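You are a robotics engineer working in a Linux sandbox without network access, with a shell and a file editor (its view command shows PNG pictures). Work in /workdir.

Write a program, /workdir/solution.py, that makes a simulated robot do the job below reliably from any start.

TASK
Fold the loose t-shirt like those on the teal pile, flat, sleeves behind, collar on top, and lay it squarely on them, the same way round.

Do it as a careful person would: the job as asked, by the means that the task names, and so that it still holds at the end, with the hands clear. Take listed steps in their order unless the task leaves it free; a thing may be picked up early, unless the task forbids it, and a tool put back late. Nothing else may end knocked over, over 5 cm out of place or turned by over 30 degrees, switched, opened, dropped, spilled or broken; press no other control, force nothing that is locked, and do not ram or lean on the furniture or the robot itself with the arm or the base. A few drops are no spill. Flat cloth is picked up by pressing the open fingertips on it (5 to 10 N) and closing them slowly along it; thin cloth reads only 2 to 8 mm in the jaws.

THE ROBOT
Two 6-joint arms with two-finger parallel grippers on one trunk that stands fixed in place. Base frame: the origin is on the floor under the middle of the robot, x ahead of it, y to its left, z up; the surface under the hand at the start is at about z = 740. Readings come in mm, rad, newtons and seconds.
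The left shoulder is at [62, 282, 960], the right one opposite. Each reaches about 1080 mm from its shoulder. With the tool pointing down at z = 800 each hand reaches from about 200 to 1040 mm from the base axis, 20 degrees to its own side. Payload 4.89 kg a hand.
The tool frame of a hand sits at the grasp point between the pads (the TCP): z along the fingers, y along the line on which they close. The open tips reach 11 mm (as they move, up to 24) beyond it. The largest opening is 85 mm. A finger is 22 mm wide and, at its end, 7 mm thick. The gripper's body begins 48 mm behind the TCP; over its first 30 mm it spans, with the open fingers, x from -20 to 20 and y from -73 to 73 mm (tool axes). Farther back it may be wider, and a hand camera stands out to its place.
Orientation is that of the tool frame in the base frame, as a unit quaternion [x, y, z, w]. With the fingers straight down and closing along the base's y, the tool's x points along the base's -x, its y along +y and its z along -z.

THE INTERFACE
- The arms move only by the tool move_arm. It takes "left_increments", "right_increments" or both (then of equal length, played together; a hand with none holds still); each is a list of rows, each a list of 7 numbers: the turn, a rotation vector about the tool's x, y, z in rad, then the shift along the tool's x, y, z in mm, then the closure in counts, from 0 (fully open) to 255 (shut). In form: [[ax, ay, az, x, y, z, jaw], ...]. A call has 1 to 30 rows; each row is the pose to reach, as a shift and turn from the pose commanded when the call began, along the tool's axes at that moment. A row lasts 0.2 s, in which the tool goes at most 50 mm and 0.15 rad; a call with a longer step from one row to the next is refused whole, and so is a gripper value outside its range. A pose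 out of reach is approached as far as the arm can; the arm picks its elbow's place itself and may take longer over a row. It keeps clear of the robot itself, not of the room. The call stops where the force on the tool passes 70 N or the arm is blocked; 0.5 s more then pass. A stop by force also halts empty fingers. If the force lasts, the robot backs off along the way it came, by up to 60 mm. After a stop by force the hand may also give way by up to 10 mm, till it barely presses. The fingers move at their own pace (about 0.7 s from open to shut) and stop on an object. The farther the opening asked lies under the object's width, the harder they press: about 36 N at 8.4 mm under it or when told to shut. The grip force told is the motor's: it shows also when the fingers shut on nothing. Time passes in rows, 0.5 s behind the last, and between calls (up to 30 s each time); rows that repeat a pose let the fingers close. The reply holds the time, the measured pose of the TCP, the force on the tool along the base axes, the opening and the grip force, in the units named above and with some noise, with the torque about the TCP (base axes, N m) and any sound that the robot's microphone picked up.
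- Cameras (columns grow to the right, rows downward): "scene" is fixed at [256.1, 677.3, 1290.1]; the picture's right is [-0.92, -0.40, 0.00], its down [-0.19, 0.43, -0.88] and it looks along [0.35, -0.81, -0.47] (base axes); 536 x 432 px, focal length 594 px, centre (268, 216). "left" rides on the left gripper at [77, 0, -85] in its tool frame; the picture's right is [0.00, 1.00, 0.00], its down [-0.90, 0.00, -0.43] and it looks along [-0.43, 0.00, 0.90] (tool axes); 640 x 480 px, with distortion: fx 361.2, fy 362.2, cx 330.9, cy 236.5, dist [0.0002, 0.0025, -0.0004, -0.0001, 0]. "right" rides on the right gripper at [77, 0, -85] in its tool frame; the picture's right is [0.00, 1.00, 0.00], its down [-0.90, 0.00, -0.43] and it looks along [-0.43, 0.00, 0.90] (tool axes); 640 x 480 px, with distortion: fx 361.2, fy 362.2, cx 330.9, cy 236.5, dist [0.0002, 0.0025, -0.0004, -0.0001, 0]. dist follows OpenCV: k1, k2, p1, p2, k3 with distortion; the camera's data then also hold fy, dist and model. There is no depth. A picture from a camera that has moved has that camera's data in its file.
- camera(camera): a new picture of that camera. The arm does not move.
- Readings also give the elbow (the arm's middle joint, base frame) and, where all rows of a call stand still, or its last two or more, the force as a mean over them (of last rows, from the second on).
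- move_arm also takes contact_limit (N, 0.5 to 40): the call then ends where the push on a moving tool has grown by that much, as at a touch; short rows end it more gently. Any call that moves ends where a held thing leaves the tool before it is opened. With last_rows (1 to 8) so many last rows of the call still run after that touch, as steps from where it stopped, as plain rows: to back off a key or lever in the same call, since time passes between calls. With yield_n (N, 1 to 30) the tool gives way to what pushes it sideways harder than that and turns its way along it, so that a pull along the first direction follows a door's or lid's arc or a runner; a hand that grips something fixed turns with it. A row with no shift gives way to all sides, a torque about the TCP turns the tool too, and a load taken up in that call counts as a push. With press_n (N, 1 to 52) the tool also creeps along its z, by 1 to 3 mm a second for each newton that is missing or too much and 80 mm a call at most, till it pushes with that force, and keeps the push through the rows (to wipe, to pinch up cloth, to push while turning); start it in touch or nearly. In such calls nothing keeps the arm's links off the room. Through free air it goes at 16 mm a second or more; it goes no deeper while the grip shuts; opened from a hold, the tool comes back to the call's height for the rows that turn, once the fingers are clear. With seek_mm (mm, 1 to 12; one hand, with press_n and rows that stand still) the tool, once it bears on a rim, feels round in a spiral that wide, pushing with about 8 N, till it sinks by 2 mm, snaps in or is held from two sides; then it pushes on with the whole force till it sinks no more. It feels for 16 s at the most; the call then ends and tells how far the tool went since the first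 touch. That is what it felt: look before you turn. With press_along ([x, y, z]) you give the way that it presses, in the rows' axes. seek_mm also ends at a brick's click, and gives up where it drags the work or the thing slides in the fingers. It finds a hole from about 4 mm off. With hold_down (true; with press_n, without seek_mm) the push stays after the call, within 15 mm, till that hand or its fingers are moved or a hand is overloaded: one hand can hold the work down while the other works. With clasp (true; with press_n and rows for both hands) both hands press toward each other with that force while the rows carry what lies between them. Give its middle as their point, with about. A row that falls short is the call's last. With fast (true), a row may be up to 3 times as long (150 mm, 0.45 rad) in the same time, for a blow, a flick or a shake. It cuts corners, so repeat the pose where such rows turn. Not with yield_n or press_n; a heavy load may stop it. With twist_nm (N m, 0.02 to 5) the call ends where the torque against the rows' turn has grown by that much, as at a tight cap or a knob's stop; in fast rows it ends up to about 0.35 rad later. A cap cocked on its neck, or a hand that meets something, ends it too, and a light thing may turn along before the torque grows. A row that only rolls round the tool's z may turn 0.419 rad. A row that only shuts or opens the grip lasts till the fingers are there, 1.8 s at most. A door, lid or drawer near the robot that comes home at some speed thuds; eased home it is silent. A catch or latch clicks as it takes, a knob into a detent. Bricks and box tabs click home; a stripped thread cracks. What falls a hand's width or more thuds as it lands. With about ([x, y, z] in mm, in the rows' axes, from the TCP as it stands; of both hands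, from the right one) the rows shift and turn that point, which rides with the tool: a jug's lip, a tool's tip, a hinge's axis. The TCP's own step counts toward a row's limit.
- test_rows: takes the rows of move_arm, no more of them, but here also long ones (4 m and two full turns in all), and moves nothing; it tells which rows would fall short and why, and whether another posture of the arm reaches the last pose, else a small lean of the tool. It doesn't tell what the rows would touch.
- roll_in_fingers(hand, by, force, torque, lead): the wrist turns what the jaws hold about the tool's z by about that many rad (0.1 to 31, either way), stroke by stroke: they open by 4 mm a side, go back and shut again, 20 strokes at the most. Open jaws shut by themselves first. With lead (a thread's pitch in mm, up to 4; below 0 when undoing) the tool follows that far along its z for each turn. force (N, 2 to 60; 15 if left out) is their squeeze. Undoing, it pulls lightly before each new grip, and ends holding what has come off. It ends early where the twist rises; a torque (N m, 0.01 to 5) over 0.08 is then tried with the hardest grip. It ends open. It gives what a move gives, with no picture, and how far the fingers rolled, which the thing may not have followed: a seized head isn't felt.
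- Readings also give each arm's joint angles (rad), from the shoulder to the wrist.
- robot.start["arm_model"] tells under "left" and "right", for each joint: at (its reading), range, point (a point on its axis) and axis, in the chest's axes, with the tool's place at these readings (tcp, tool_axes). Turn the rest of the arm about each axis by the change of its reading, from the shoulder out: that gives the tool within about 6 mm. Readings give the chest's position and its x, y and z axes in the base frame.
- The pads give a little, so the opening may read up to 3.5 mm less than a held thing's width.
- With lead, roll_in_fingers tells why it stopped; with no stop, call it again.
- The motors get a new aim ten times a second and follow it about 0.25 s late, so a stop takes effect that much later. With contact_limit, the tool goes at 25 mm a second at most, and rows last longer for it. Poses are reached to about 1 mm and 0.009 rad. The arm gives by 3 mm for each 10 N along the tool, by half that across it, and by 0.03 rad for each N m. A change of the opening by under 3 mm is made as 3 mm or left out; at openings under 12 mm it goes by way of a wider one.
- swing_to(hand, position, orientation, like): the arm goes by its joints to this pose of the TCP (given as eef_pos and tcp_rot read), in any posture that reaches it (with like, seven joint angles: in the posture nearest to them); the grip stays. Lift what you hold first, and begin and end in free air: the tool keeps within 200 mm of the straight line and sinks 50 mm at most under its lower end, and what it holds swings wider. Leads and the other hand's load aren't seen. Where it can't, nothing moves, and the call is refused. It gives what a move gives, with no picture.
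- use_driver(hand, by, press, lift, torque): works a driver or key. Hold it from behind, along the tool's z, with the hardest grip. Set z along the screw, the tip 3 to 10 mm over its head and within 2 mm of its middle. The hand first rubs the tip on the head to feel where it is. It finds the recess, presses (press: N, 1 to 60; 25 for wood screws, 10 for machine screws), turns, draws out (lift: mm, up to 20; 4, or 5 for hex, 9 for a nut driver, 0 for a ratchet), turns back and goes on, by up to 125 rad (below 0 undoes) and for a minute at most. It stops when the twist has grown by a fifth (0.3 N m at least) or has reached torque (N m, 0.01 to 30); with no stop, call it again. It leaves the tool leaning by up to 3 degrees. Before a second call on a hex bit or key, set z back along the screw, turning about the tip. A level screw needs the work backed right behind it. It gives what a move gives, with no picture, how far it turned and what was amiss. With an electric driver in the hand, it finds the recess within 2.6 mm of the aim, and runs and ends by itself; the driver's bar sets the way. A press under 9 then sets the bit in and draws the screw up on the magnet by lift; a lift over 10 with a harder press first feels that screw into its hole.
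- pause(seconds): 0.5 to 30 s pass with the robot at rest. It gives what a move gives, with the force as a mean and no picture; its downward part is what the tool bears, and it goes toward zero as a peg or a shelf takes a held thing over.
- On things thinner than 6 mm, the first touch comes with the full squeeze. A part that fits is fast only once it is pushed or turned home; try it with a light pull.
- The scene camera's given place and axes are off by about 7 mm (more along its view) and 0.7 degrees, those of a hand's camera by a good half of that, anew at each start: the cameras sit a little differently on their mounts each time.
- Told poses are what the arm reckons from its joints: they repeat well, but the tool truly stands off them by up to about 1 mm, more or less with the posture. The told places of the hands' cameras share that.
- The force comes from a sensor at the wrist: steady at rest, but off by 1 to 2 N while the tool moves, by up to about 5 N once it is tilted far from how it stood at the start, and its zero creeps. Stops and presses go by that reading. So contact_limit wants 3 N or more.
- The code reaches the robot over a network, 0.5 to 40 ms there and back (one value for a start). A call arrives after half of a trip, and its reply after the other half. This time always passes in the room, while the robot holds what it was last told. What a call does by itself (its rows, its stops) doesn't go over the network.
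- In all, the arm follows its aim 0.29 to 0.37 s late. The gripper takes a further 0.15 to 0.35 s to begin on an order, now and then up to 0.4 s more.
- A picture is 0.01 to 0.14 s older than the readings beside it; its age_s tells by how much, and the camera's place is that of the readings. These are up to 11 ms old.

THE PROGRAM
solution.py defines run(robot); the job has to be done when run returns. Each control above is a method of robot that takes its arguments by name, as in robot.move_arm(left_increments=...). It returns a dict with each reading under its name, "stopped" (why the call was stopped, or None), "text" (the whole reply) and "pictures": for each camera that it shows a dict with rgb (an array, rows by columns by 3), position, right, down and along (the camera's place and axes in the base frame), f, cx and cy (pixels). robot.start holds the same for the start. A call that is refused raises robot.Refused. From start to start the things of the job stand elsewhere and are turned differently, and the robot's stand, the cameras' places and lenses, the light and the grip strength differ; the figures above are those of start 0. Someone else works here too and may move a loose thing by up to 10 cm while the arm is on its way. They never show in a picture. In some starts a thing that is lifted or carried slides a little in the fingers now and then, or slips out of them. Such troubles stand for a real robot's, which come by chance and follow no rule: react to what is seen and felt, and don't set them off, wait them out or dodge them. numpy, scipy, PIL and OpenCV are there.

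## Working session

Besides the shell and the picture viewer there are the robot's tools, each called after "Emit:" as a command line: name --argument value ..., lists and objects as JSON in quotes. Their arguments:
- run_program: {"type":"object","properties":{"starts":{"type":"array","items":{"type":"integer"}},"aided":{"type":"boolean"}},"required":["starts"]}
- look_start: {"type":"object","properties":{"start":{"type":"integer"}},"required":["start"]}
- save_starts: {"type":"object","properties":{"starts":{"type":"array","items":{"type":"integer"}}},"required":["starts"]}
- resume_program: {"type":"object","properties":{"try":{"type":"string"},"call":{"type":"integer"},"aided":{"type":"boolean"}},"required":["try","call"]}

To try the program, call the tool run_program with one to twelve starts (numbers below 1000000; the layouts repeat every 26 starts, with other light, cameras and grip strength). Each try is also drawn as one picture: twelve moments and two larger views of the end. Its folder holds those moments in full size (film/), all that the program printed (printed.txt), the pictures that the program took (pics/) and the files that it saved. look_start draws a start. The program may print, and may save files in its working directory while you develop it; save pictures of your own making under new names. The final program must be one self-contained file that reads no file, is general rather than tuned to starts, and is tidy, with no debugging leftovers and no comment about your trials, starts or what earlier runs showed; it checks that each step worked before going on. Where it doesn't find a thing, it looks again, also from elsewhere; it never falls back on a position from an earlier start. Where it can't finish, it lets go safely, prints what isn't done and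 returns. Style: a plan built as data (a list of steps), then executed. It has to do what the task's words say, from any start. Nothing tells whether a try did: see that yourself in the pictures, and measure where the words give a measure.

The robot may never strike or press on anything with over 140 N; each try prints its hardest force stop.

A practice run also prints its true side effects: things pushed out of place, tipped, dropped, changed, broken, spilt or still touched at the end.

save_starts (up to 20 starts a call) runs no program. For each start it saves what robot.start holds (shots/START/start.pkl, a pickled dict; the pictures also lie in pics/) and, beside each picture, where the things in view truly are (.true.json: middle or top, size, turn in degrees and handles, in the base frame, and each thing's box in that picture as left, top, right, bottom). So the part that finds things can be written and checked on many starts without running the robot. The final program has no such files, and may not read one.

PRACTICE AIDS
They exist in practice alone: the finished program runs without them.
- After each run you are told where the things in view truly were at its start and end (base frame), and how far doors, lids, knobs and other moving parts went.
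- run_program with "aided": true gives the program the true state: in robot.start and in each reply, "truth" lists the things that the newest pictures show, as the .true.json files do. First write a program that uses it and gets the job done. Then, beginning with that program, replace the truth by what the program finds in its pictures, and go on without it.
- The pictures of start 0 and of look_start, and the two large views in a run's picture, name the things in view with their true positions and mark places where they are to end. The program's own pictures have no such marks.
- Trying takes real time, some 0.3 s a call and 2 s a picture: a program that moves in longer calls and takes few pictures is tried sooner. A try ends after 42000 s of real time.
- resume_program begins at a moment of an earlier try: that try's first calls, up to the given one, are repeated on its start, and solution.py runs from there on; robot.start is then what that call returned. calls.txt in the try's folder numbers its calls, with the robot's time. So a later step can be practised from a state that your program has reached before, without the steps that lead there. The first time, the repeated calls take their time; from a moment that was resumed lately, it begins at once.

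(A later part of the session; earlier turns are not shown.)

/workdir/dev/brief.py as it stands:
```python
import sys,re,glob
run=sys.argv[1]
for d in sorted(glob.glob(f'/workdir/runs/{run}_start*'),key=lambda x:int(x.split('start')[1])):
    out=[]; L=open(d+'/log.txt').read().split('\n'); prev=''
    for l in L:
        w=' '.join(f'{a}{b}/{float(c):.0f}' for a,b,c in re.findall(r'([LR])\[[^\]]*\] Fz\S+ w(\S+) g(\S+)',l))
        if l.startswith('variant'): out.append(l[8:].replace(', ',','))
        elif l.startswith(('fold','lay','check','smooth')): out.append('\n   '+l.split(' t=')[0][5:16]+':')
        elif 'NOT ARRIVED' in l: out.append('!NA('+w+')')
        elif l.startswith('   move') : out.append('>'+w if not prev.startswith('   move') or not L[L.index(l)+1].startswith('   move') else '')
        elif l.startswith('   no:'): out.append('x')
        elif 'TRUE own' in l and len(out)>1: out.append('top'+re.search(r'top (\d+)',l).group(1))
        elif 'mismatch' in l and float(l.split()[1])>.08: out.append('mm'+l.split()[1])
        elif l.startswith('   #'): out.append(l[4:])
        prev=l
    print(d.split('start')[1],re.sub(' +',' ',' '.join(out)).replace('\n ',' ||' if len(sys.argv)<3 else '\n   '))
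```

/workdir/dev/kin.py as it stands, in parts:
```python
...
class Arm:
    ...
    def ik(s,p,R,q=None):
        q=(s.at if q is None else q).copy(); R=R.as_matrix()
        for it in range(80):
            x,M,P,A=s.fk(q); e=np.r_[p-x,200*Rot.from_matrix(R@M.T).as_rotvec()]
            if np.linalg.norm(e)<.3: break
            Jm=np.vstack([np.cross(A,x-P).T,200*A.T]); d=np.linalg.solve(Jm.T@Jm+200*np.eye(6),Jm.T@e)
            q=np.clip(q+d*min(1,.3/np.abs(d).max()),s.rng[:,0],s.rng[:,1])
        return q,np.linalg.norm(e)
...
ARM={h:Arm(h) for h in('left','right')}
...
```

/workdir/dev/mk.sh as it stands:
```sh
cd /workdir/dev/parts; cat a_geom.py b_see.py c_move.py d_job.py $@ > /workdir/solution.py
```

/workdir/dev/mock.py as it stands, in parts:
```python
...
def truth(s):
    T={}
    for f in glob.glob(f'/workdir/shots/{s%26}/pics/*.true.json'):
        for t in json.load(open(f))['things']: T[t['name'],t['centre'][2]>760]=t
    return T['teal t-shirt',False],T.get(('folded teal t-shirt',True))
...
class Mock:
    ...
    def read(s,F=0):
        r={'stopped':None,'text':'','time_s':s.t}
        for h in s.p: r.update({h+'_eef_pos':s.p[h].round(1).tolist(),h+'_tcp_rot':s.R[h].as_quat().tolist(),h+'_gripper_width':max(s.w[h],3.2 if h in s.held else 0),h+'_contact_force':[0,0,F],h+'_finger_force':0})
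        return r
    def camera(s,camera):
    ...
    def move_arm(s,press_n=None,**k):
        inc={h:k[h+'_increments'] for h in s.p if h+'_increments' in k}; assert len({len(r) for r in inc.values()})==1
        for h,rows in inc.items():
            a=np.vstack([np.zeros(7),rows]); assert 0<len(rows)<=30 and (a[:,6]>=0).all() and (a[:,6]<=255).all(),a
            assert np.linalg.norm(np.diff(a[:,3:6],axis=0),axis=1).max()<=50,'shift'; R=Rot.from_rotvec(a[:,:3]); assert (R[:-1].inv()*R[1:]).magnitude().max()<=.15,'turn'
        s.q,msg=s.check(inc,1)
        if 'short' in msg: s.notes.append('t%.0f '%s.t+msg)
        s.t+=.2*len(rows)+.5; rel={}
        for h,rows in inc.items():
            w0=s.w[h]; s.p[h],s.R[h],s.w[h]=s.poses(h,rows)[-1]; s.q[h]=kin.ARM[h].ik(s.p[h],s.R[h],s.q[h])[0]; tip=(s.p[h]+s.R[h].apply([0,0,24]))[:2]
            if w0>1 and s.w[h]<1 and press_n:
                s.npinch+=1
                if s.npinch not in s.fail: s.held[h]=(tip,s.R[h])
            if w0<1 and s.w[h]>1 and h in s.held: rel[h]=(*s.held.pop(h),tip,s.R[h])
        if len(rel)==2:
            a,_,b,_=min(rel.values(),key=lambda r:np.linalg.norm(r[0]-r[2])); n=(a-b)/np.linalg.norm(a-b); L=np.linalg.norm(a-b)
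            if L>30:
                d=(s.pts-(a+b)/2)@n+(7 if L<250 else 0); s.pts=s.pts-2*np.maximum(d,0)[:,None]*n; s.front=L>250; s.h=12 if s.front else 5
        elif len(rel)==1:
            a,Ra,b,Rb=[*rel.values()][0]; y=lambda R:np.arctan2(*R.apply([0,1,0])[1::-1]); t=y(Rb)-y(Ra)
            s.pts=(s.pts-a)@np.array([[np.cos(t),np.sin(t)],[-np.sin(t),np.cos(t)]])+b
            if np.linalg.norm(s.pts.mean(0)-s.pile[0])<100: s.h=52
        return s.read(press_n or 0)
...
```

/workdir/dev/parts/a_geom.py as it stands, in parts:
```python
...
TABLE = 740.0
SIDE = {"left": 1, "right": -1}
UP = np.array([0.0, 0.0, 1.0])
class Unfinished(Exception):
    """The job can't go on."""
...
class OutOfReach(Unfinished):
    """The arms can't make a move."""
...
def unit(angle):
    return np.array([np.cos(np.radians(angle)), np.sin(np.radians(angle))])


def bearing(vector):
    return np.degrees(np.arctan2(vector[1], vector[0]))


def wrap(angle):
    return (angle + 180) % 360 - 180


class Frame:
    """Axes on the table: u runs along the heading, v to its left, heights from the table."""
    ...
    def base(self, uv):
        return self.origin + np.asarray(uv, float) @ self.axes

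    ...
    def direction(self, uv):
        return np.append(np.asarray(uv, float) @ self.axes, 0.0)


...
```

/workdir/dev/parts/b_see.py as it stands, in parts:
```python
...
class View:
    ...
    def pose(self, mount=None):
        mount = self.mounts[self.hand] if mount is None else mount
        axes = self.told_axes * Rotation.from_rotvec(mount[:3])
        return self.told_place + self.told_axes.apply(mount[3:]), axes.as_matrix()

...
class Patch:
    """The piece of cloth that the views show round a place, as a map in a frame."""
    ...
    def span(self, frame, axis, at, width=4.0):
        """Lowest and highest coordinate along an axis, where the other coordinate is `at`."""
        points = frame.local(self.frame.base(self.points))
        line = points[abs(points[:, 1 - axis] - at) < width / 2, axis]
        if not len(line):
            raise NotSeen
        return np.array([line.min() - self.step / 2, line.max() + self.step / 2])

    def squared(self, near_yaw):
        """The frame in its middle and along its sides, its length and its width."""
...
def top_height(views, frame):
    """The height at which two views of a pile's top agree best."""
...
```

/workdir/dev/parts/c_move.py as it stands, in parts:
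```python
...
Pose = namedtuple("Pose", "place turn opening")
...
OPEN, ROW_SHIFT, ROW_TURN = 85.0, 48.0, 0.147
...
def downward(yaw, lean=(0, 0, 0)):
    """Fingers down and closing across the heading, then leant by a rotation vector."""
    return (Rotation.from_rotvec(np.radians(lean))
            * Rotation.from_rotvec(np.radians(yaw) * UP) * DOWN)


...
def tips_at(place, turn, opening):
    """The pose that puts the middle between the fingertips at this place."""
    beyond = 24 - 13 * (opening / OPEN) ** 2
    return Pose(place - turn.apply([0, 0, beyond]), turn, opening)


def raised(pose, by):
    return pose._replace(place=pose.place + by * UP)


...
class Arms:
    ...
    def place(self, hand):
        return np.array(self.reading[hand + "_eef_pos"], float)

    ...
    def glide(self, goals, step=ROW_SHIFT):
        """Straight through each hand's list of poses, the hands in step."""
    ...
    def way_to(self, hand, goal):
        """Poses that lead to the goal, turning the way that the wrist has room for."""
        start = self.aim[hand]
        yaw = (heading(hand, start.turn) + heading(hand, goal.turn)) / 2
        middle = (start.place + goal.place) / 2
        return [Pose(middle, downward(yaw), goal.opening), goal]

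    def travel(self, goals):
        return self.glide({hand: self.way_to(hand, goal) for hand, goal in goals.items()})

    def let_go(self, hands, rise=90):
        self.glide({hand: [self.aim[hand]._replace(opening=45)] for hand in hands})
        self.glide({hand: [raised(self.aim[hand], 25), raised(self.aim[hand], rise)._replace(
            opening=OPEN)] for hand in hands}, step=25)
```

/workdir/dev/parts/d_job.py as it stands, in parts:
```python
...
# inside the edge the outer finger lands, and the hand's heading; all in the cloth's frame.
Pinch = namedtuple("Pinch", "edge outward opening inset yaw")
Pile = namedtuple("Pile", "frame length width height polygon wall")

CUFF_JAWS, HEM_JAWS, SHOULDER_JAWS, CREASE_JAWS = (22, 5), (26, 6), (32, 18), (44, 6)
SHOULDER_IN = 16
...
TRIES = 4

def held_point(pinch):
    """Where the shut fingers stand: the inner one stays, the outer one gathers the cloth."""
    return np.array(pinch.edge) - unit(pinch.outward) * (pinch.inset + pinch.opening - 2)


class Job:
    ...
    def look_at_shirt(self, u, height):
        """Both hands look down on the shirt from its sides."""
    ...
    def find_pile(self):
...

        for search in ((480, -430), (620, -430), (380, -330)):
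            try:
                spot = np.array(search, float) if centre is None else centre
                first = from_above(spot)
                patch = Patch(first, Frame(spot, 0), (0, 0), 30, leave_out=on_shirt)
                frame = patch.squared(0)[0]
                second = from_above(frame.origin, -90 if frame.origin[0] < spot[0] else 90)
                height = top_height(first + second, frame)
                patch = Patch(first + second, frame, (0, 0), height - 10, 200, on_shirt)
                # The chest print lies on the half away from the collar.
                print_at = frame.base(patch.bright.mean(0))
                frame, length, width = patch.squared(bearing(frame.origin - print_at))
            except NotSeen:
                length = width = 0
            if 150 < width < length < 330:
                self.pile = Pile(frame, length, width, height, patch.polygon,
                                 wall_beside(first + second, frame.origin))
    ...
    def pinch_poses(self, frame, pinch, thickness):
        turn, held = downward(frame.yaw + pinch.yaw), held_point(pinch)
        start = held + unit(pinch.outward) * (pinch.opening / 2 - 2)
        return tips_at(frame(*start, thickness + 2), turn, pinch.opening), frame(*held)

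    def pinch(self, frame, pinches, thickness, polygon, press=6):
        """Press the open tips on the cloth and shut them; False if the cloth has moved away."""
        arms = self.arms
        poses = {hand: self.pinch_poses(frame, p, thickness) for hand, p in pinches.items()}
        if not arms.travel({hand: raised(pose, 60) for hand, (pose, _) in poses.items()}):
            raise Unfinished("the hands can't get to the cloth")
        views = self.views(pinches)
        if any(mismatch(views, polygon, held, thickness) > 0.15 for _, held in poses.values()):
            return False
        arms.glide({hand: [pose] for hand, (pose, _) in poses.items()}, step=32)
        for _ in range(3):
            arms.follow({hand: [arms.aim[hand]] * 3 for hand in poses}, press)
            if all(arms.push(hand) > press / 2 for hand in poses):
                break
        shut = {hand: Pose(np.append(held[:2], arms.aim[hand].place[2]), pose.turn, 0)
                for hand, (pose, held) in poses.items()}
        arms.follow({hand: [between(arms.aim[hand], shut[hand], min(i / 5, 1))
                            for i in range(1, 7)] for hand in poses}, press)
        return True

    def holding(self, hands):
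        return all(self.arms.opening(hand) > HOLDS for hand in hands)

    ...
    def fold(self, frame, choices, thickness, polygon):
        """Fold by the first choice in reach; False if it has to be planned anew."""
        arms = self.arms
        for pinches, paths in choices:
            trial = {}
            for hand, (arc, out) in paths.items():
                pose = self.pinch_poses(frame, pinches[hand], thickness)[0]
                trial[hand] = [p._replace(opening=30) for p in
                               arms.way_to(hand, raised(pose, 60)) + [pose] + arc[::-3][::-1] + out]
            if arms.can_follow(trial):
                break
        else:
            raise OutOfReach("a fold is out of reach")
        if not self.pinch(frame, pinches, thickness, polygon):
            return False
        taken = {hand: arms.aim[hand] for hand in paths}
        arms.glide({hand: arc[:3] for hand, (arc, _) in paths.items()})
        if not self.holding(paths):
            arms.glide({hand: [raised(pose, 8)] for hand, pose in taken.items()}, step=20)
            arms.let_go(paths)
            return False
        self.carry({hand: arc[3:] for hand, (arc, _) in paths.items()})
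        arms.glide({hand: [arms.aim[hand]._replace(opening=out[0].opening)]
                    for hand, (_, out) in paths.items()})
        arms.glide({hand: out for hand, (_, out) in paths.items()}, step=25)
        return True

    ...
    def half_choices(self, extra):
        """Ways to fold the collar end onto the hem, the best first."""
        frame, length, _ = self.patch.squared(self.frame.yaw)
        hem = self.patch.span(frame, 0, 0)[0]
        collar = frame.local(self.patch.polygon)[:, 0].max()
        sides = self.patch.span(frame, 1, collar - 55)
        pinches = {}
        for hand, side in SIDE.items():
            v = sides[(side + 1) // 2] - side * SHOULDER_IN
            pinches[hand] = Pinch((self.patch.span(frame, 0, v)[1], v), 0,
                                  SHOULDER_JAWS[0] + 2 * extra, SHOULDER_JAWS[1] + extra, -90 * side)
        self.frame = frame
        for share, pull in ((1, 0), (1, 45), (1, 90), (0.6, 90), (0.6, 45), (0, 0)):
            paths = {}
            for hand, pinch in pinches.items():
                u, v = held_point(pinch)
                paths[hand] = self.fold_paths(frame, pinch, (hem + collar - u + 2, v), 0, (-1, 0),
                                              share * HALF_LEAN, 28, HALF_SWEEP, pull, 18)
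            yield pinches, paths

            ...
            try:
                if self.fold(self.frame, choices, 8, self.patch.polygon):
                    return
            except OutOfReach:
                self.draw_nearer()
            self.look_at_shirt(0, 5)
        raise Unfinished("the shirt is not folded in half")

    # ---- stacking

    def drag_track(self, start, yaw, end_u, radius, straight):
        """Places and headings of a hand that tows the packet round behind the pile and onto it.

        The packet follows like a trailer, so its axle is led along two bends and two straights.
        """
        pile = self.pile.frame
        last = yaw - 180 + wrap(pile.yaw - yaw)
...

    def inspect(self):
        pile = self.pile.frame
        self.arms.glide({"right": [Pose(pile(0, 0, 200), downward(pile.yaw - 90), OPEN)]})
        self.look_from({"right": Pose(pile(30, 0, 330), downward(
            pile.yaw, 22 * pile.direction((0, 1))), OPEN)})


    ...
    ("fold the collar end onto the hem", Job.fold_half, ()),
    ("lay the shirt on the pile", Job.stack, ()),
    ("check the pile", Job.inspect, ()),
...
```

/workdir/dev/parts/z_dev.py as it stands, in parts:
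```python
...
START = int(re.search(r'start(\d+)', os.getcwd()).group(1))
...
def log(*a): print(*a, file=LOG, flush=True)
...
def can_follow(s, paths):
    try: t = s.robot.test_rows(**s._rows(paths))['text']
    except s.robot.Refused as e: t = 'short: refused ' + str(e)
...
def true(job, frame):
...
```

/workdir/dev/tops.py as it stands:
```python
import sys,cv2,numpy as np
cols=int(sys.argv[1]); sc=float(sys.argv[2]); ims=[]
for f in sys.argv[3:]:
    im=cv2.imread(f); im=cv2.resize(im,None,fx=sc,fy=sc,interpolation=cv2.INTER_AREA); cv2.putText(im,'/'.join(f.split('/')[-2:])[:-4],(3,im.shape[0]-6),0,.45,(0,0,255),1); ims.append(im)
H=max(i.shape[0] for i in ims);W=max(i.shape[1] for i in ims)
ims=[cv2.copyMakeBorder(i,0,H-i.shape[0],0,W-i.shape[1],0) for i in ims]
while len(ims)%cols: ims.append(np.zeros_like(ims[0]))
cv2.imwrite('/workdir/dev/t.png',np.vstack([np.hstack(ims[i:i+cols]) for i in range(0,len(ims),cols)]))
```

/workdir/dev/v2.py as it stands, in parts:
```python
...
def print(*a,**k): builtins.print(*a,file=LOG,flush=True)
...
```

```bash
cd /workdir; python3 dev/brief.py 011 | cut -c1-360; python3 dev/tops.py 6 0.8 $(for s in 96 97 99 100 101 102; do ls runs/011_start$s/look3.png; done) $(for s in 96 97 99 100 101 102; do ls runs/011_start$s/end.png; done) $(for s in 96 97 99 100 101 102; do ls runs/011_start$s/smooth.png; done) $(for s in 103 104 105 106 107; do ls runs/011_start$s/end.png; done)
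```

```text
96 (24,7) (28,7) 0 | hemup 30 0 | 0 (40,-3)  ||the left si: >L3.5/24 R4.3/9 >L3.2/25 R4.1/8 top30  ||the right s: >R4.3/5 L3.5/24 >R4.1/6 L3.5/25 top35  ||the collar : x >L6.7/15 R6.7/12 >L6.4/15 R6.7/12  ||he shirt on: top41 >R4.9/25 lean (0, 0) >R4.9/24 >R4.3/25  ||the pile: top109  ||h: top104
97 (24,7) (28,7) 30 | hemup 30 35 | 0 (31,-3)  ||the left si: >L4.3/5 R3.1/39 >L4.1/5 R3.1/39 top29  ||the right s: >R3.1/39 L3.1/31 >R3.1/39 L3.1/31 top29  ||the collar : x x >L3.6/39 R3.1/39 >L4.1/39 R3.1/39  ||he shirt on: top42 >R4.3/11 lean (0, 0) >R4.3/11 >R4.1/9  ||the pile: top96  ||h: top91
98 (23,6) (26,6) 30 | hemup 0 35 | 1 (40,-3)  ||the left si: >L3.9/7 R2.7/23 >L3.5/6 R2.7/23 top36  ||the right s: x >L3.9/8 R4.7/6 >L3.5/8 R4.3/5 top50  ||the collar : x x x x x >L3.1/21 top50 x x x x x !NA(L26.1/0) !NA(L1.6/23) top50 x x x x x !NA(L26.1/0) !NA(L20.7/0) !NA(L0.0/18) top50 x x x x x !NA(L26.1/0) !NA(L0.0/18) !NA(L37.4/0) !NA(L84.6/0) top50
99 (22,6) (26,7) 45 | hemup 30 0 | 1 (31,-3)  ||the left si: >L3.5/9 R1.7/39 >L3.2/7 R1.7/40 top36  ||the right s: >R4.1/7 L2.9/40 >R3.5/7 L2.9/40 top41  ||the collar : x >L3.2/40 R7.2/7 >L3.2/39 R6.7/6  ||he shirt on: top37 >R3.5/14 lean (0, 0) >R3.5/14 >R3.5/14  ||the pile: top94  ||h: top90
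100 (24,7) (28,7) 30 | hemup 30 35 | 2 (40,-3)  ||the left si: >L4.0/10 R3.6/39 >L4.0/9 R3.2/39 top27  ||the right s: >R3.2/38 L3.2/39 >R3.2/40 L3.2/39 top35  ||the collar : x >L6.8/17 R6.1/30 >L6.8/16 R6.1/29  ||he shirt on: top40 >R4.0/11 lean (0, 0) >R4.0/11 >R4.0/11  ||the pile: top96  ||h: top94
101 (23,6) (26,6) 30 | hemup 0 35 | 2 (31,-3)  ||the left si: >L3.6/9 R1.5/41 >L3.2/8 R1.5/41 top34  ||the right s: x >L2.8/41 R4.8/6 >L2.8/41 R4.3/5 top40  ||the collar : >L6.9/4 R5.6/30 >L6.9/4 R5.6/30  ||he shirt on: top44 >R4.3/41 lean (0, 0) >R4.3/40 >R4.1/40  ||the pile: top98  ||h: top90
102 (22,6) (26,7) 45 | collar 30 0 | 0 (40,-3)  ||the left si: >L3.5/10 R4.8/4 >L3.2/9 R4.8/3 top31  ||the right s: >R4.0/5 L4.5/4 >R4.0/5 L4.0/3 top41  ||the collar : x >L2.5/10 R2.0/28 >L2.5/10 R2.0/29  ||he shirt on: top35 >R3.5/28 bend 160 lean (0, 0) >R3.5/28 >R3.5/29  ||the pile: top92  ||h: top89
103 (24,7) (28,7) 0 | collar 30 35 | 0 (31,-3)  ||the left si: >L3.2/29 R3.5/29 >L3.2/29 R3.5/29 top23  ||the right s: >R4.1/11 L3.5/28 >R3.5/11 L3.5/29 top39  ||the collar : x >L2.3/6 R0.3/29 >L2.3/6 R0.3/29 top34 >L4.1/28 R4.3/7 >L3.5/29 R4.1/7  ||he shirt on: top37 >R4.3/3 bend 90 x x lean (0, 25) >R4.3/4 >R4.3/4  ||the pile: top93  ||h: top91
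104 (23,6) (26,6) 30 | collar 0 35 | 1 (40,-3)  ||the left si: >L3.1/38 R2.5/39 >L2.8/39 R2.5/39 top28  ||the right s: >R3.1/39 L4.8/5 >R2.8/39 L4.5/4 top38  ||the collar : >L2.0/35 R2.5/15 >L2.5/34 R2.5/15  ||he shirt on: top56 >R4.5/39 bend 90 lean (0, 0) >R4.5/39 >R4.5/39  ||the pile: top90  ||h: top89
105 (22,6) (26,7) 45 | collar 30 0 | 1 (31,-3)  ||the left si: >L2.9/34 R3.6/34 >L2.9/34 R3.2/35 top29  ||the right s: x >L2.9/35 R3.6/13 >L2.9/35 R3.6/12 top46  ||the collar : >L3.2/4 R2.1/35 >L2.1/35 R2.1/35  ||he shirt on: top41 >R3.6/13 bend 90 lean (0, 0) >R3.6/13 >R3.6/13  ||the pile: top92  ||h: top91
106 (24,7) (28,7) 0 | collar 30 35 | 2 (40,-3)  ||the left si: >L3.1/20 R2.8/21 >L3.1/20 R2.8/21 top27  ||the right s: x >L4.5/2 R5.2/2 >L3.1/21 R3.8/21 top42  ||the collar : >L2.4/5 R2.1/21 >L2.1/4 R2.1/21  ||he shirt on: top37 >R6.6/14 bend 130 lean (0, 0) >R6.3/13 >R5.2/20  ||the pile: top95  ||h: top92
107 (24,7) (28,7) 30 | collar 0 35 | 2 (31,-3)  ||the left si: >L3.2/33 R4.8/4 >L3.2/33 R4.4/4 top31  ||the right s: >R3.2/33 L4.0/10 >R3.2/32 L3.6/9 top32  ||the collar : >L2.3/8 R0.0/26 >L2.3/9 R0.0/26 top28 >L4.4/33 R0.0/0 >L4.4/33 R0.0/0 top30 >L4.4/33 R3.6/6 >L4.4/32 R3.6/6  ||he shirt on: top58 >R3.2/32 bend 160 lean (0, 0) >R3.2/32 >R3.2/33  ||the pil
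```

View /workdir/dev/t.png

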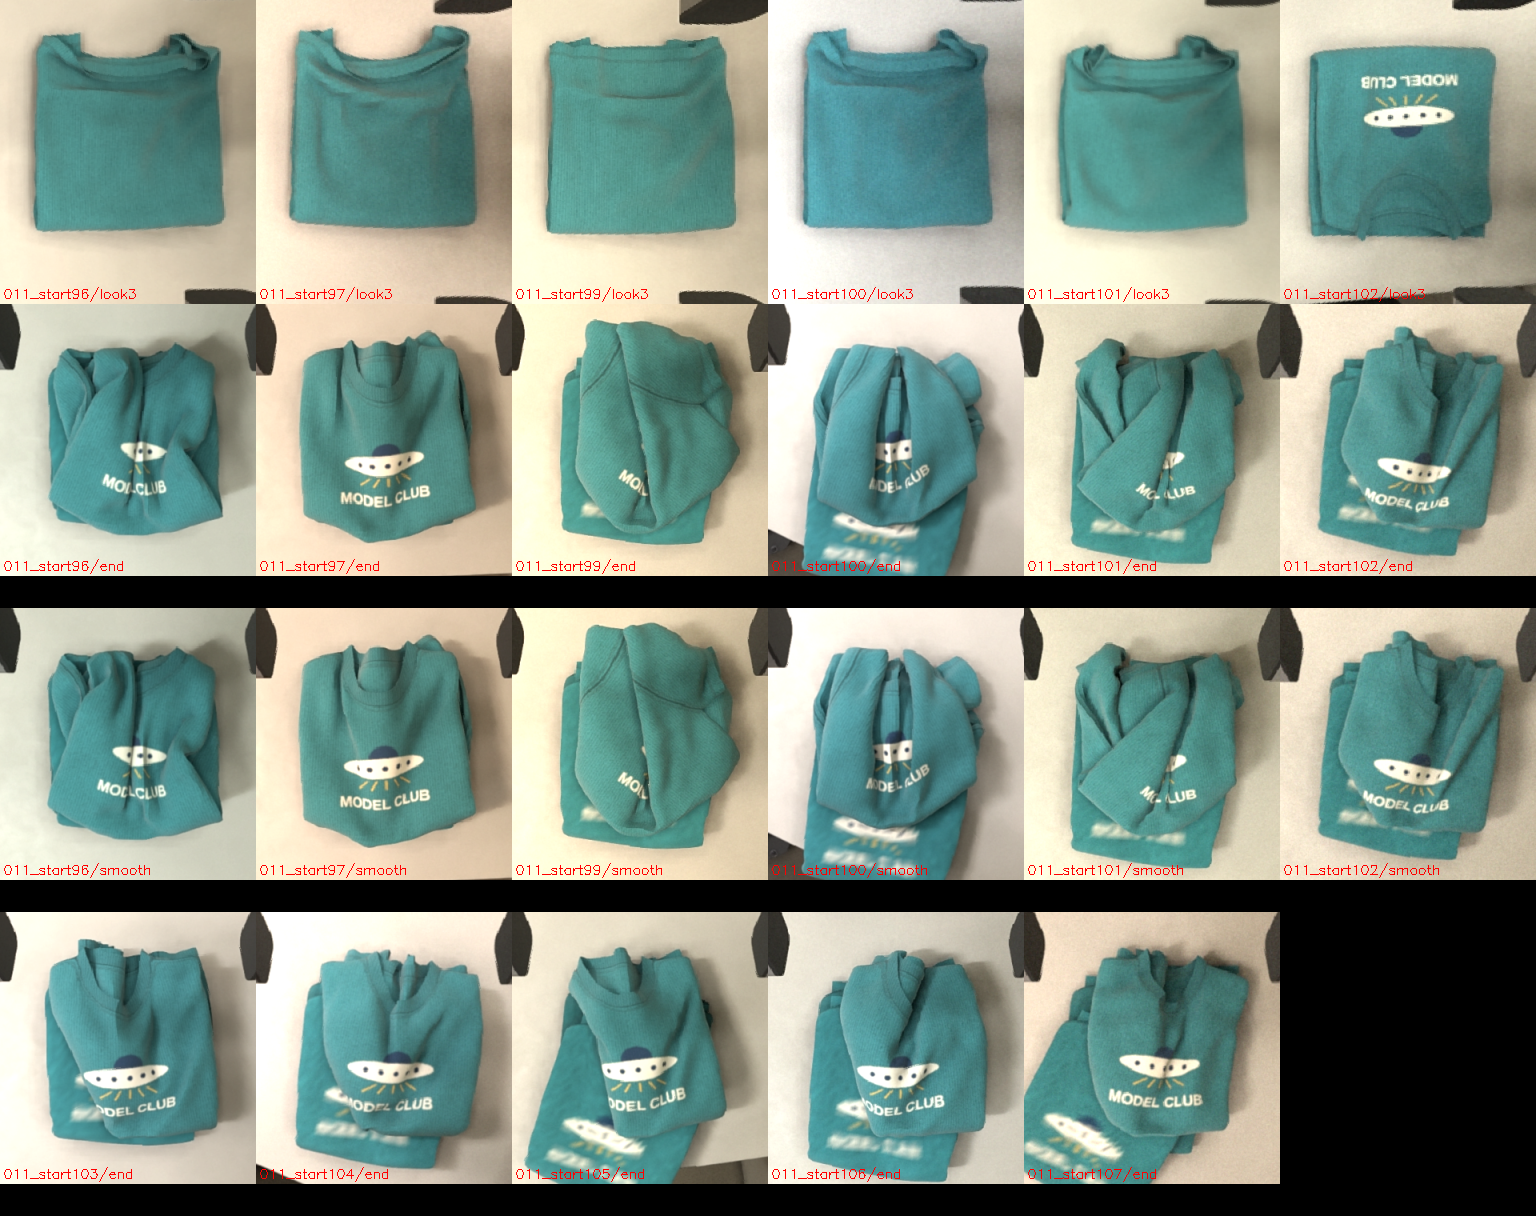

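```bash
cd /workdir; cat > dev/reach2.py <<'E'
import sys; sys.path.insert(0,'/workdir/dev')
import kin,numpy as np
from mock import truth
exec(open('/workdir/dev/parts/a_geom.py').read()); exec(open('/workdir/dev/parts/c_move.py').read())
q0=kin.ARM['left'].ik(np.array([500,0,900.]),downward(-90))[0]
for n in (2,3,6,7,10,12,15,17,18,21,23,24):
    t,pl=truth(n); P=Frame(pl['centre'],pl['yaw']+90); out=[]
    for u,h in((115,270),(40,190),(-100,65)):
        o=[]
        for tilt in(0,15,30):
            best=None
            for lean in range(0,76,5):
                R=Rotation.from_rotvec(np.radians(-lean)*P.direction((0,1)))*downward(P.yaw-90,-tilt*P.direction((1,0))); p=tips_at(P(u,72,h),R,0)
                q,e=kin.ARM['left'].ik(p.place,R,q0)
                if e<1 and abs(q[2])>.3: best=lean;break
            o.append(best)
        out.append(o)
    print(n,np.round(P.origin),round(P.yaw),'d',round(np.linalg.norm(P.base((115,72))-[60,420])),out)
E
python3 dev/reach2.py; grep -A8 '^fold the collar' runs/011_start98/log.txt | cut -c1-200; grep -B4 -A8 '^fold the collar' runs/011_start107/log.txt | cut -c1-220;  python3 dev/tops.py 6 0.8 $(for s in 102 103 104 105 106 107; do ls runs/011_start$s/look2.png; done)
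```

```text
2 [ 592. -379.] -13 d 1003 [[40, 30, 20], [20, 5, 0], [0, 0, 0]]
3 [ 499. -508.] -22 d 1070 [[None, 55, 45], [40, 25, 15], [0, 0, 0]]
6 [ 510. -477.] 17 d 960 [[None, 25, 0], [None, 0, 0], [None, 0, 0]]
7 [ 439. -443.] -16 d 970 [[35, 20, 5], [10, 0, 0], [0, 0, 0]]
10 [ 404. -559.] -2 d 1021 [[None, 50, 20], [None, 20, 0], [25, 0, 0]]
12 [ 534. -489.] 30 d 955 [[None, None, 0], [None, 0, 0], [None, 0, 0]]
15 [ 470. -423.] -12 d 961 [[30, 15, 0], [10, 0, 0], [0, 0, 0]]
17 [ 531. -425.] 1 d 968 [[40, 20, 0], [20, 0, 0], [0, 0, 0]]
18 [ 523. -460.] -20 d 1039 [[55, 40, 30], [30, 15, 5], [0, 0, 0]]
21 [ 478. -435.] -16 d 984 [[35, 25, 10], [15, 0, 0], [0, 0, 0]]
23 [ 513. -363.] -23 d 962 [[25, 20, 10], [5, 0, 0], [0, 0, 0]]
24 [ 438. -489.] -10 d 995 [[50, 30, 10], [25, 5, 0], [0, 0, 0]]
fold the collar end onto the hem t=51.2  
   no: left hand would fall short: row 3 (row 3: the arm would meet the robot's body; short by 29.0 mm and 0.0 rad; another posture of the arm reac
   no: left hand would fall short: row 3 (row 3: the arm would meet the robot's body; short by 29.0 mm and 0.0 rad; another posture of the arm reac
   no: left hand would fall short: row 3 (row 3: the arm would meet the robot's body; short by 29.0 mm and 0.0 rad; another posture of the arm reac
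   no: left hand would fall short: row 3 (row 3: the arm would meet the robot's body; short by 29.0 mm and 0.0 rad; another posture of the arm reac
   no: left hand would fall short: row 3 (row 3: the arm would meet the robot's body; short by 29.0 mm and 0.0 rad; another posture of the arm reac
   mismatch 0.01
   press 3  t=56.3 L[250. 152. 767.] Fz3.6 w26.1 g0.2 
   press 6  t=58.1 L[262. 152. 767.] Fz7.3 w3.1 g21.4 
   move 9  t=41.7 R[580. -31. 785.] Fz0.5 w3.2 g32.5 L[252. -73. 785.] Fz1.2 w3.6 g9.3 
   TRUE own [[4, -64, 26], [5, 54, 25], [392, -38, 6], [395, 11, 20]] neck [480, -2, 2] top 32.0 box [[2, -108], [464, -107], [452, 106], [1, 102]] open 0.56
   sides [-105.2  101.8] [-112.8  103.3] [-114.2  100.3] [-108.2   97.3] [-106.7  106.3] ends [  0.2 472.8] [  0.2 487.8] [  3.2 477.2] [  3.2 487.7] [  0.2 477.3]
   real 823
fold the collar end onto the hem t=48.8  
   mismatch 0.00
   mismatch 0.03
   press 3  t=53.8 L[687.  43. 770.] Fz1.9 w32.0 g0.3 R[ 679. -121.  767.] Fz3.6 w32.0 g0.0 
   press 3  t=55.0 L[687.  43. 768.] Fz3.1 w32.0 g0.9 R[ 679. -121.  767.] Fz5.6 w32.0 g0.3 
   press 6  t=56.9 L[675.  43. 768.] Fz6.2 w2.9 g9.3 R[ 665. -120.  768.] Fz7.5 w1.6 g0.0 
   move 3  t=58.8 L[647.  45. 838.] Fz0.3 w2.3 g8.0 R[ 637. -118.  840.] Fz0.1 w0.0 g26.5 
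   move 4  t=60.3 L[674.  43. 773.] Fz1.5 w2.3 g8.7 R[ 665. -120.  773.] Fz0.0 w0.0 g26.4 
   TRUE own [[-237, -62, 27], [-237, 61, 25], [149, -30, 6], [139, 46, 14]] neck [231, 10, 2] top 28.0 box [[-239, -104], [217, -102], [198, 117], [-240, 109]] open 0.56
```

View /workdir/dev/t.png

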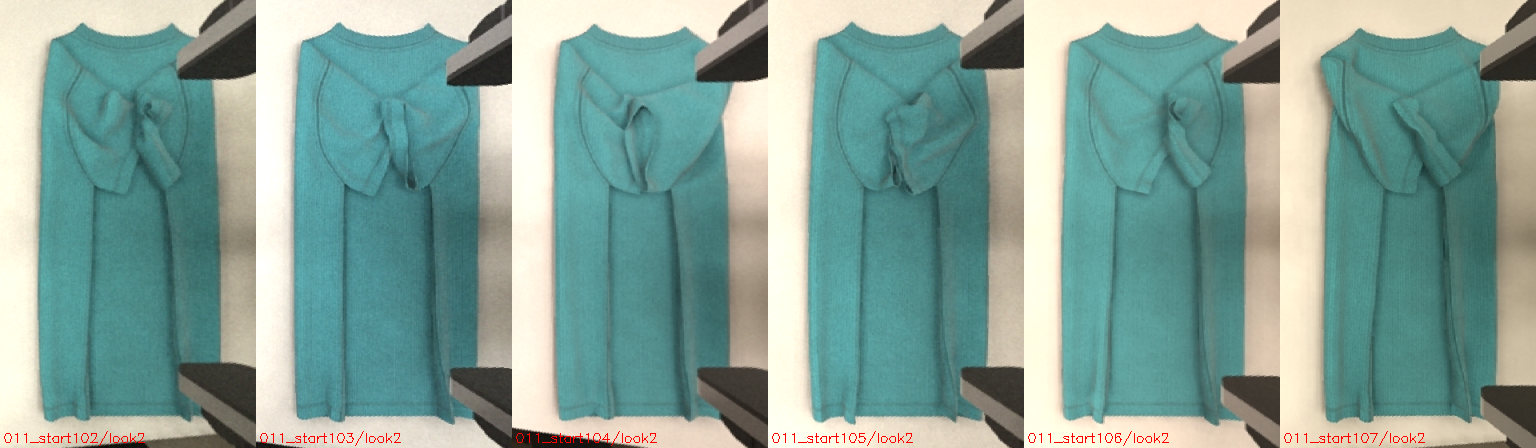

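```bash
cd /workdir; cp dev/parts/z_var.py dev/z_var_011.py; cp dev/parts/d_job.py dev/d_job_011.py; python3 - <<'E'
import re
s=open('dev/parts/d_job.py').read()
a=s.index('    # ---- stacking'); b=s.index('    def inspect(self):')
new='''    # ---- carrying the packet

    def carry_paths(self, holders, rows, tilt):
        """Both hands' poses for rows of the held line's middle, heading, lean and reach."""
        paths = {hand: [] for hand in holders}
        for x, y, height, yaw, lean, reach in rows:
            at = Frame((x, y), yaw)
            for hand, side in holders.items():
                outward = tilt + (reach if hand == "left" else 0)
                turn = (Rotation.from_rotvec(np.radians(lean) * at.direction((0, 1)))
                        * downward(yaw - 90 * side, at.direction((-side * outward, 0))))
                paths[hand].append(tips_at(at(0, side * SPREAD, height), turn, 0))
        return paths

    def carry_rows(self, start, goal, level, lean, reach):
        """Lift the packet till it hangs, swing it round, and lay it down collar end first."""
        hang = level + LAY[0, 1]
        lifted = np.r_[start.base((-60, 0)), hang, start.yaw, 0, 0]
        lay = np.array([np.r_[goal.base((-back, 0)), level + height, goal.yaw,
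                              lean * min(back / 200, 1), reach * (0.35 + 0.65 * min(back / 200, 1))]
                        for back, height in LAY])
        taken = np.r_[start.origin, 25, start.yaw, 0, 0]
        count = int(max(np.linalg.norm((lay[0] - lifted)[:2]) / 24, abs(goal.yaw - start.yaw) / 5))
        over = eased(lifted, lay[0], count)
        return eased(taken, lifted, 11), over + over[-1:] * 2, list(lay[1:])

    def move_packet(self, holders, choices):
        """Scoop up the crease at both ends and carry the packet by the first choice in reach."""
        arms = self.arms
        for attempt in range(TRIES):
            packet, length, _ = self.patch.squared(self.frame.yaw)
            edge = np.mean([self.patch.span(packet, 0, side * SPREAD)[1] for side in (1, -1)])
            for tilt, parts in choices(packet, edge, length):
                pinches = {hand: Pinch((edge, side * SPREAD), 0, CREASE_JAWS[0] + 4 * attempt,
                                       CREASE_JAWS[1], -90 * side, tilt)
                           for hand, side in holders.items()}
                paths = self.carry_paths(holders, sum(parts, [])[::-3][::-1], tilt)
                if arms.can_follow({hand: arms.way_to(hand, self.pinch_poses(
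                        packet, pinches[hand], 12)[0]) + paths[hand] for hand in holders}):
                    break
            else:
                raise OutOfReach("the packet can't be carried")
            if self.pinch(packet, pinches, 12, self.patch.polygon, CREASE_PRESS):
                taken = {hand: arms.aim[hand] for hand in holders}
                arms.glide({hand: [raised(pose, 25)] for hand, pose in taken.items()}, step=13)
                if self.holding(holders):
                    break
                arms.glide({hand: [raised(pose, 8)] for hand, pose in taken.items()}, step=20)
                arms.let_go(holders)
            self.look_at_packet(packet)
        else:
            raise Unfinished("the folded shirt can't be picked up")
        for rows in parts:
            self.carry(self.carry_paths(holders, rows, tilt))
        ahead = np.append(unit(parts[-1][-1][3]), 0)
        ends = {hand: arms.aim[hand] for hand in holders}
        arms.glide({hand: [Pose(end.place + 14 * ahead, end.turn, 36)]
                    for hand, end in ends.items()}, step=8)
        arms.glide({hand: [Pose(end.place + 20 * (ahead + UP), end.turn, 36),
                           Pose(end.place + 30 * ahead + 90 * UP, end.turn, OPEN)]
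                    for hand, end in ends.items()}, step=25)

    def look_at_packet(self, frame):
        """Both hands look down on the folded shirt, from the left and the right."""
        self.frame = Frame(frame.origin, 0)
        self.look_at_shirt(0, 14)
        self.frame = self.patch.squared(frame.yaw)[0]

    def turn_packet(self):
        """Lay the packet down a quarter turn round, so that the hands can change ends."""
        self.look_at_packet(Frame(self.frame.base((self.patch.span(self.frame, 0, 0)[0] + 120, 0)),
                                  self.frame.yaw))
        goals = []

        def choices(packet, edge, length):
            start = Frame(packet.base((edge - TAKEN, 0)), packet.yaw)
            middle = (max(packet.origin[0] + 60, 540), max(packet.origin[1] / 2,
                                                           self.pile.frame.origin[1] + 340))
            for tilt in TILTS:
                for yaw in WAYS:
                    if LOW:
                        run = np.linspace(0, 1, 19); yaws = np.interp(run, (0.12, 0.85), (packet.yaw, yaw))
                        track = start.origin - 110 * unit(packet.yaw) + (np.cumsum(unit(yaws), 1) * 11 + 110 * unit(yaws)).T
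                        rows = [np.r_[p, 24, a, 0, 0] for p, a in zip(track, yaws)]
                        rows[-1][2] = 18
                        goals.append(Frame(track[-1] - 90 * unit(yaw), yaw))
                        yield tilt, [rows]
                        continue
                    goals.append(Frame(middle, yaw))
                    end = Frame(goals[-1].base((length / 2 - SPRING, 0)), yaw)
                    yield tilt, self.carry_rows(start, end, 0, 0, 0)

        self.move_packet({"left": 1, "right": -1}, choices)
        self.look_at_packet(goals[-1])

    def stack(self):
        """Carry the packet the rest of the way round and onto the pile."""
        pile = self.pile.frame

        def choices(packet, edge, length):
            start = Frame(packet.base((edge - TAKEN, 0)), packet.yaw)
            end = Frame(pile.base((SPRING - length / 2, 0)),
                        packet.yaw + wrap(pile.yaw + 180 - packet.yaw))
            for lean, reach in REACHES:
                for tilt in TILTS:
                    yield tilt, self.carry_rows(start, end, self.pile.height, lean,
                                                max(reach - tilt, 0))

        self.move_packet({"left": -1, "right": 1}, choices)

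'''
s=s[:a]+new+s[b:]
s=s.replace('''    def inspect(self):
        pile = self.pile.frame
        self.arms.glide({"right": [Pose(pile(0, 0, 200), downward(pile.yaw - 90), OPEN)]})
''','''    def inspect(self):
        pile = self.pile.frame
        self.arms.travel({"left": Pose(np.array([480.0, 200, 1000]), downward(-90), OPEN),
                          "right": raised(self.arms.aim["right"], 80)})
''')
s=s.replace('Pinch = namedtuple("Pinch", "edge outward opening inset yaw")','Pinch = namedtuple("Pinch", "edge outward opening inset yaw tilt dip", defaults=(0, 0))')
a=s.index('CUFF_JAWS, HEM_JAWS, SHOULDER_JAWS'); b=s.index('HOLDS = ')
s=s[:a]+'''CUFF_JAWS, HEM_JAWS, SHOULDER_JAWS, CREASE_JAWS = (24, 7), (28, 7), (32, 8), (36, -3)
SHOULDER_IN, SHOULDER_DIP, SHOULDER_PRESS, CREASE_PRESS = 24, 0, 6, 7
CUFF_SLACK, HEM_SLACK = 28, 14       # cloth that the bend and the pinch take up
HALF_LEAN, HALF_SWEEP, SIDE_LEAN, SIDE_SWEEP = 30, 0, 30, 30
SPREAD = 72                          # of each hand from the crease's middle
TAKEN, SPRING = 31, 20               # from the shut fingers to the crease, before and after
LAY = np.array([(240, 250), (232, 235), (220, 220), (198, 207), (175, 194), (152, 180), (130, 164),
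                (107, 145), (85, 125), (63, 102), (42, 78), (26, 58), (12, 40), (4, 28), (0, 20)])
TILTS, WAYS, LOW = (0, 10, 20), (-90, 90), False
REACHES = ((0, 0), (10, 15), (25, 20), (25, 32), (45, 32), (60, 40))
'''+s[b:]
s=s.replace('''def held_point(pinch):''','''def eased(start, end, count):
    """Steps from start to end that begin and finish slowly."""
    return [start + (end - start) * (1 - np.cos(np.pi * i / count)) / 2
            for i in range(1, count + 1)]


def held_point(pinch):''')
s=s.replace('''        turn, held = downward(frame.yaw + pinch.yaw), held_point(pinch)
''','''        yaw, held = frame.yaw + pinch.yaw, held_point(pinch)
        turn = downward(yaw, np.append(-pinch.tilt * unit(yaw + 90) + pinch.dip * unit(
            frame.yaw + pinch.outward + 90), 0))
''')
s=s.replace('''        shut = {hand: Pose(np.append(held[:2], arms.aim[hand].place[2]), pose.turn, 0)
''','''        shut = {hand: Pose(np.append(tips_at(held, pose.turn, 0).place[:2],
                                     arms.aim[hand].place[2]), pose.turn, 0)
''')
s=s.replace('''        if not self.pinch(frame, pinches, thickness, polygon):
            return False
        taken''','''        if not self.pinch(frame, pinches, thickness, polygon, SHOULDER_PRESS if thickness > 5 else 6):
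            return False
        taken''')
s=s.replace('''SHOULDER_JAWS[0] + 2 * extra, SHOULDER_JAWS[1] + extra, -90 * side)''','''SHOULDER_JAWS[0] + extra, SHOULDER_JAWS[1] + 2 * extra, -90 * side, 0, SHOULDER_DIP)''')
s=s.replace('hem + collar - u + 2, v','hem + collar - u - 4, v')
s=s.replace('height = top_height(first + second, frame)\n                patch = Patch(first + second, frame, (0, 0), height - 10, 200, on_shirt)','height = top_height(first + second, frame) + 7\n                patch = Patch(first + second, frame, (0, 0), height - 17, 200, on_shirt)')
s=s.replace('''    ("lay the shirt on the pile", Job.stack, ()),''','''    ("turn the folded shirt", Job.turn_packet, ()),
    ("lay the shirt on the pile", Job.stack, ()),''')
open('dev/parts/d_job.py','w').write(s)
E
cat > dev/parts/z_var.py <<'E'
V = START % 12
CUFF_JAWS, HEM_JAWS, SIDE_SWEEP = [((24, 7), (28, 7), 30), ((24, 6), (27, 7), 20)][V // 6]
SHOULDER_IN, SHOULDER_JAWS, SHOULDER_DIP, SHOULDER_PRESS = [(24, (32, 8), 7, 8), (22, (32, 13), 0, 8), (24, (32, 9), 0, 9)][V % 3]
HALF_SWEEP = [0, 30][(V // 3) % 2]
LOW = V % 2 == 1
CREASE_JAWS = [(36, -3), (30, -4), (40, 3)][(V // 2) % 3]
TAKEN = sum(CREASE_JAWS) - 2
log('variant', CUFF_JAWS, HEM_JAWS, SIDE_SWEEP, '|', SHOULDER_IN, SHOULDER_JAWS, SHOULDER_DIP, SHOULDER_PRESS, HALF_SWEEP, '|', 'low' if LOW else 'hang', CREASE_JAWS)
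_carry = Job.carry
def carry(s, paths):
    if len(paths['left']) == len(LAY) - 1 and s.frame is not None and s.patch.area < 75000:
        _carry(s, {h: p[:6] for h, p in paths.items()}); s.robot.camera(camera='scene'); s.robot.camera(camera='right'); paths = {h: p[6:] for h, p in paths.items()}
    _carry(s, paths)
    if s.patch.area < 75000:
        s.robot.camera(camera='right'); a, b = (s.arms.aim[h].place + s.arms.aim[h].turn.apply([0, 0, 24]) for h in SIDE)
        log('   tips', np.round((a + b) / 2 - [0, 0, TABLE])); true(s, Frame((a + b) / 2, bearing(a - b) - 90))
Job.carry = carry
_paths = Job.carry_paths
def carry_paths(s, holders, rows, tilt):
    if len(rows) == len(LAY) - 1 or LOW and len(rows) == 19: log('   # tilt', tilt, 'yaw/lean/reach', np.round(rows[0][3:]))
    return _paths(s, holders, rows, tilt)
Job.carry_paths = carry_paths
E
sed -i "s/l.startswith(('fold','lay','check','smooth'))/l.startswith(('fold','lay','check','smooth','turn'))/" dev/brief.py
python3 - <<'E'
s=open('/workdir/dev/mock.py').read()
s=s.replace("""        if len(rel)==2:
""","""        if len(rel)==2 and s.front:
            (a,_,b,_),(c,_,d,_)=rel.values(); t=np.arctan2(*(d-b)[::-1])-np.arctan2(*(c-a)[::-1])
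            s.pts=(s.pts-(a+c)/2)@np.array([[np.cos(t),np.sin(t)],[-np.sin(t),np.cos(t)]])+(b+d)/2
            if np.linalg.norm(s.pts.mean(0)-s.pile[0])<100: s.h=52
        elif len(rel)==2:
""")
open('/workdir/dev/mock.py','w').write(s)
E
sh dev/mk.sh z_dev.py z_var.py; (python3 dev/mock.py 0,1,2,3,4,5,6,7,8,9,10,11,12 > /tmp/a.txt 2>&1 & python3 dev/mock.py 13,14,15,16,17,18,19,20,21,22,23,24,25 > /tmp/b.txt 2>&1; wait); cat /tmp/a.txt /tmp/b.txt | cut -c1-200; for s in $(seq 0 25); do echo $s $(sed -n '/^turn/,$p' /tmp/m/000_start$s/log.txt | grep -E '#|no:' | sed 's/.*no:.*arms.*/A/; s/.*no:.*/x/; s/yaw.lean.reach//'); done
```

```text
Traceback (most recent call last):
  File "/workdir/dev/mock.py", line 91, in <module>
    g={}; exec(compile(src,'solution.py','exec'),g); m=Mock(n,map(int,sys.argv[2:])); g['run'](m); c,a=m.pile; q=(m.pts-c)@np.array([un(a),un(a+90)]).T
                                                                                      ~~~~~~~~^^^
  File "solution.py", line 844, in run
    step(job, *arguments)
    ~~~~^^^^^^^^^^^^^^^^^
  File "solution.py", line 898, in go
    t0 = time.time(); log(name, state(job.arms, ())); step(job, *a)
                                                      ~~~~^^^^^^^^^
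  File "solution.py", line 661, in fold_side
    folded = self.fold(self.frame, self.side_choices(side, 2 * attempt), 3, seen)
  File "solution.py", line 620, in fold
    self.carry({hand: arc[3:] for hand, (arc, _) in paths.items()})
    ~~~~~~~~~~^^^^^^^^^^^^^^^^^^^^^^^^^^^^^^^^^^^^^^^^^^^^^^^^^^^^^
  File "solution.py", line 918, in carry
    if s.patch.area < 75000:
       ^^^^^^^^^^^^
AttributeError: 'NoneType' object has no attribute 'area'
Traceback (most recent call last):
  File "/workdir/dev/mock.py", line 91, in <module>
    g={}; exec(compile(src,'solution.py','exec'),g); m=Mock(n,map(int,sys.argv[2:])); g['run'](m); c,a=m.pile; q=(m.pts-c)@np.array([un(a),un(a+90)]).T
                                                                                      ~~~~~~~~^^^
  File "solution.py", line 844, in run
    step(job, *arguments)
    ~~~~^^^^^^^^^^^^^^^^^
  File "solution.py", line 898, in go
    t0 = time.time(); log(name, state(job.arms, ())); step(job, *a)
                                                      ~~~~^^^^^^^^^
  File "solution.py", line 661, in fold_side
    folded = self.fold(self.frame, self.side_choices(side, 2 * attempt), 3, seen)
  File "solution.py", line 620, in fold
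    self.carry({hand: arc[3:] for hand, (arc, _) in paths.items()})
    ~~~~~~~~~~^^^^^^^^^^^^^^^^^^^^^^^^^^^^^^^^^^^^^^^^^^^^^^^^^^^^^
  File "solution.py", line 918, in carry
    if s.patch.area < 75000:
       ^^^^^^^^^^^^
AttributeError: 'NoneType' object has no attribute 'area'
0
1
2
3
4
5
6
7
8
9
10
11
12
13
14
15
16
17
18
19
20
21
22
23
24
25
```

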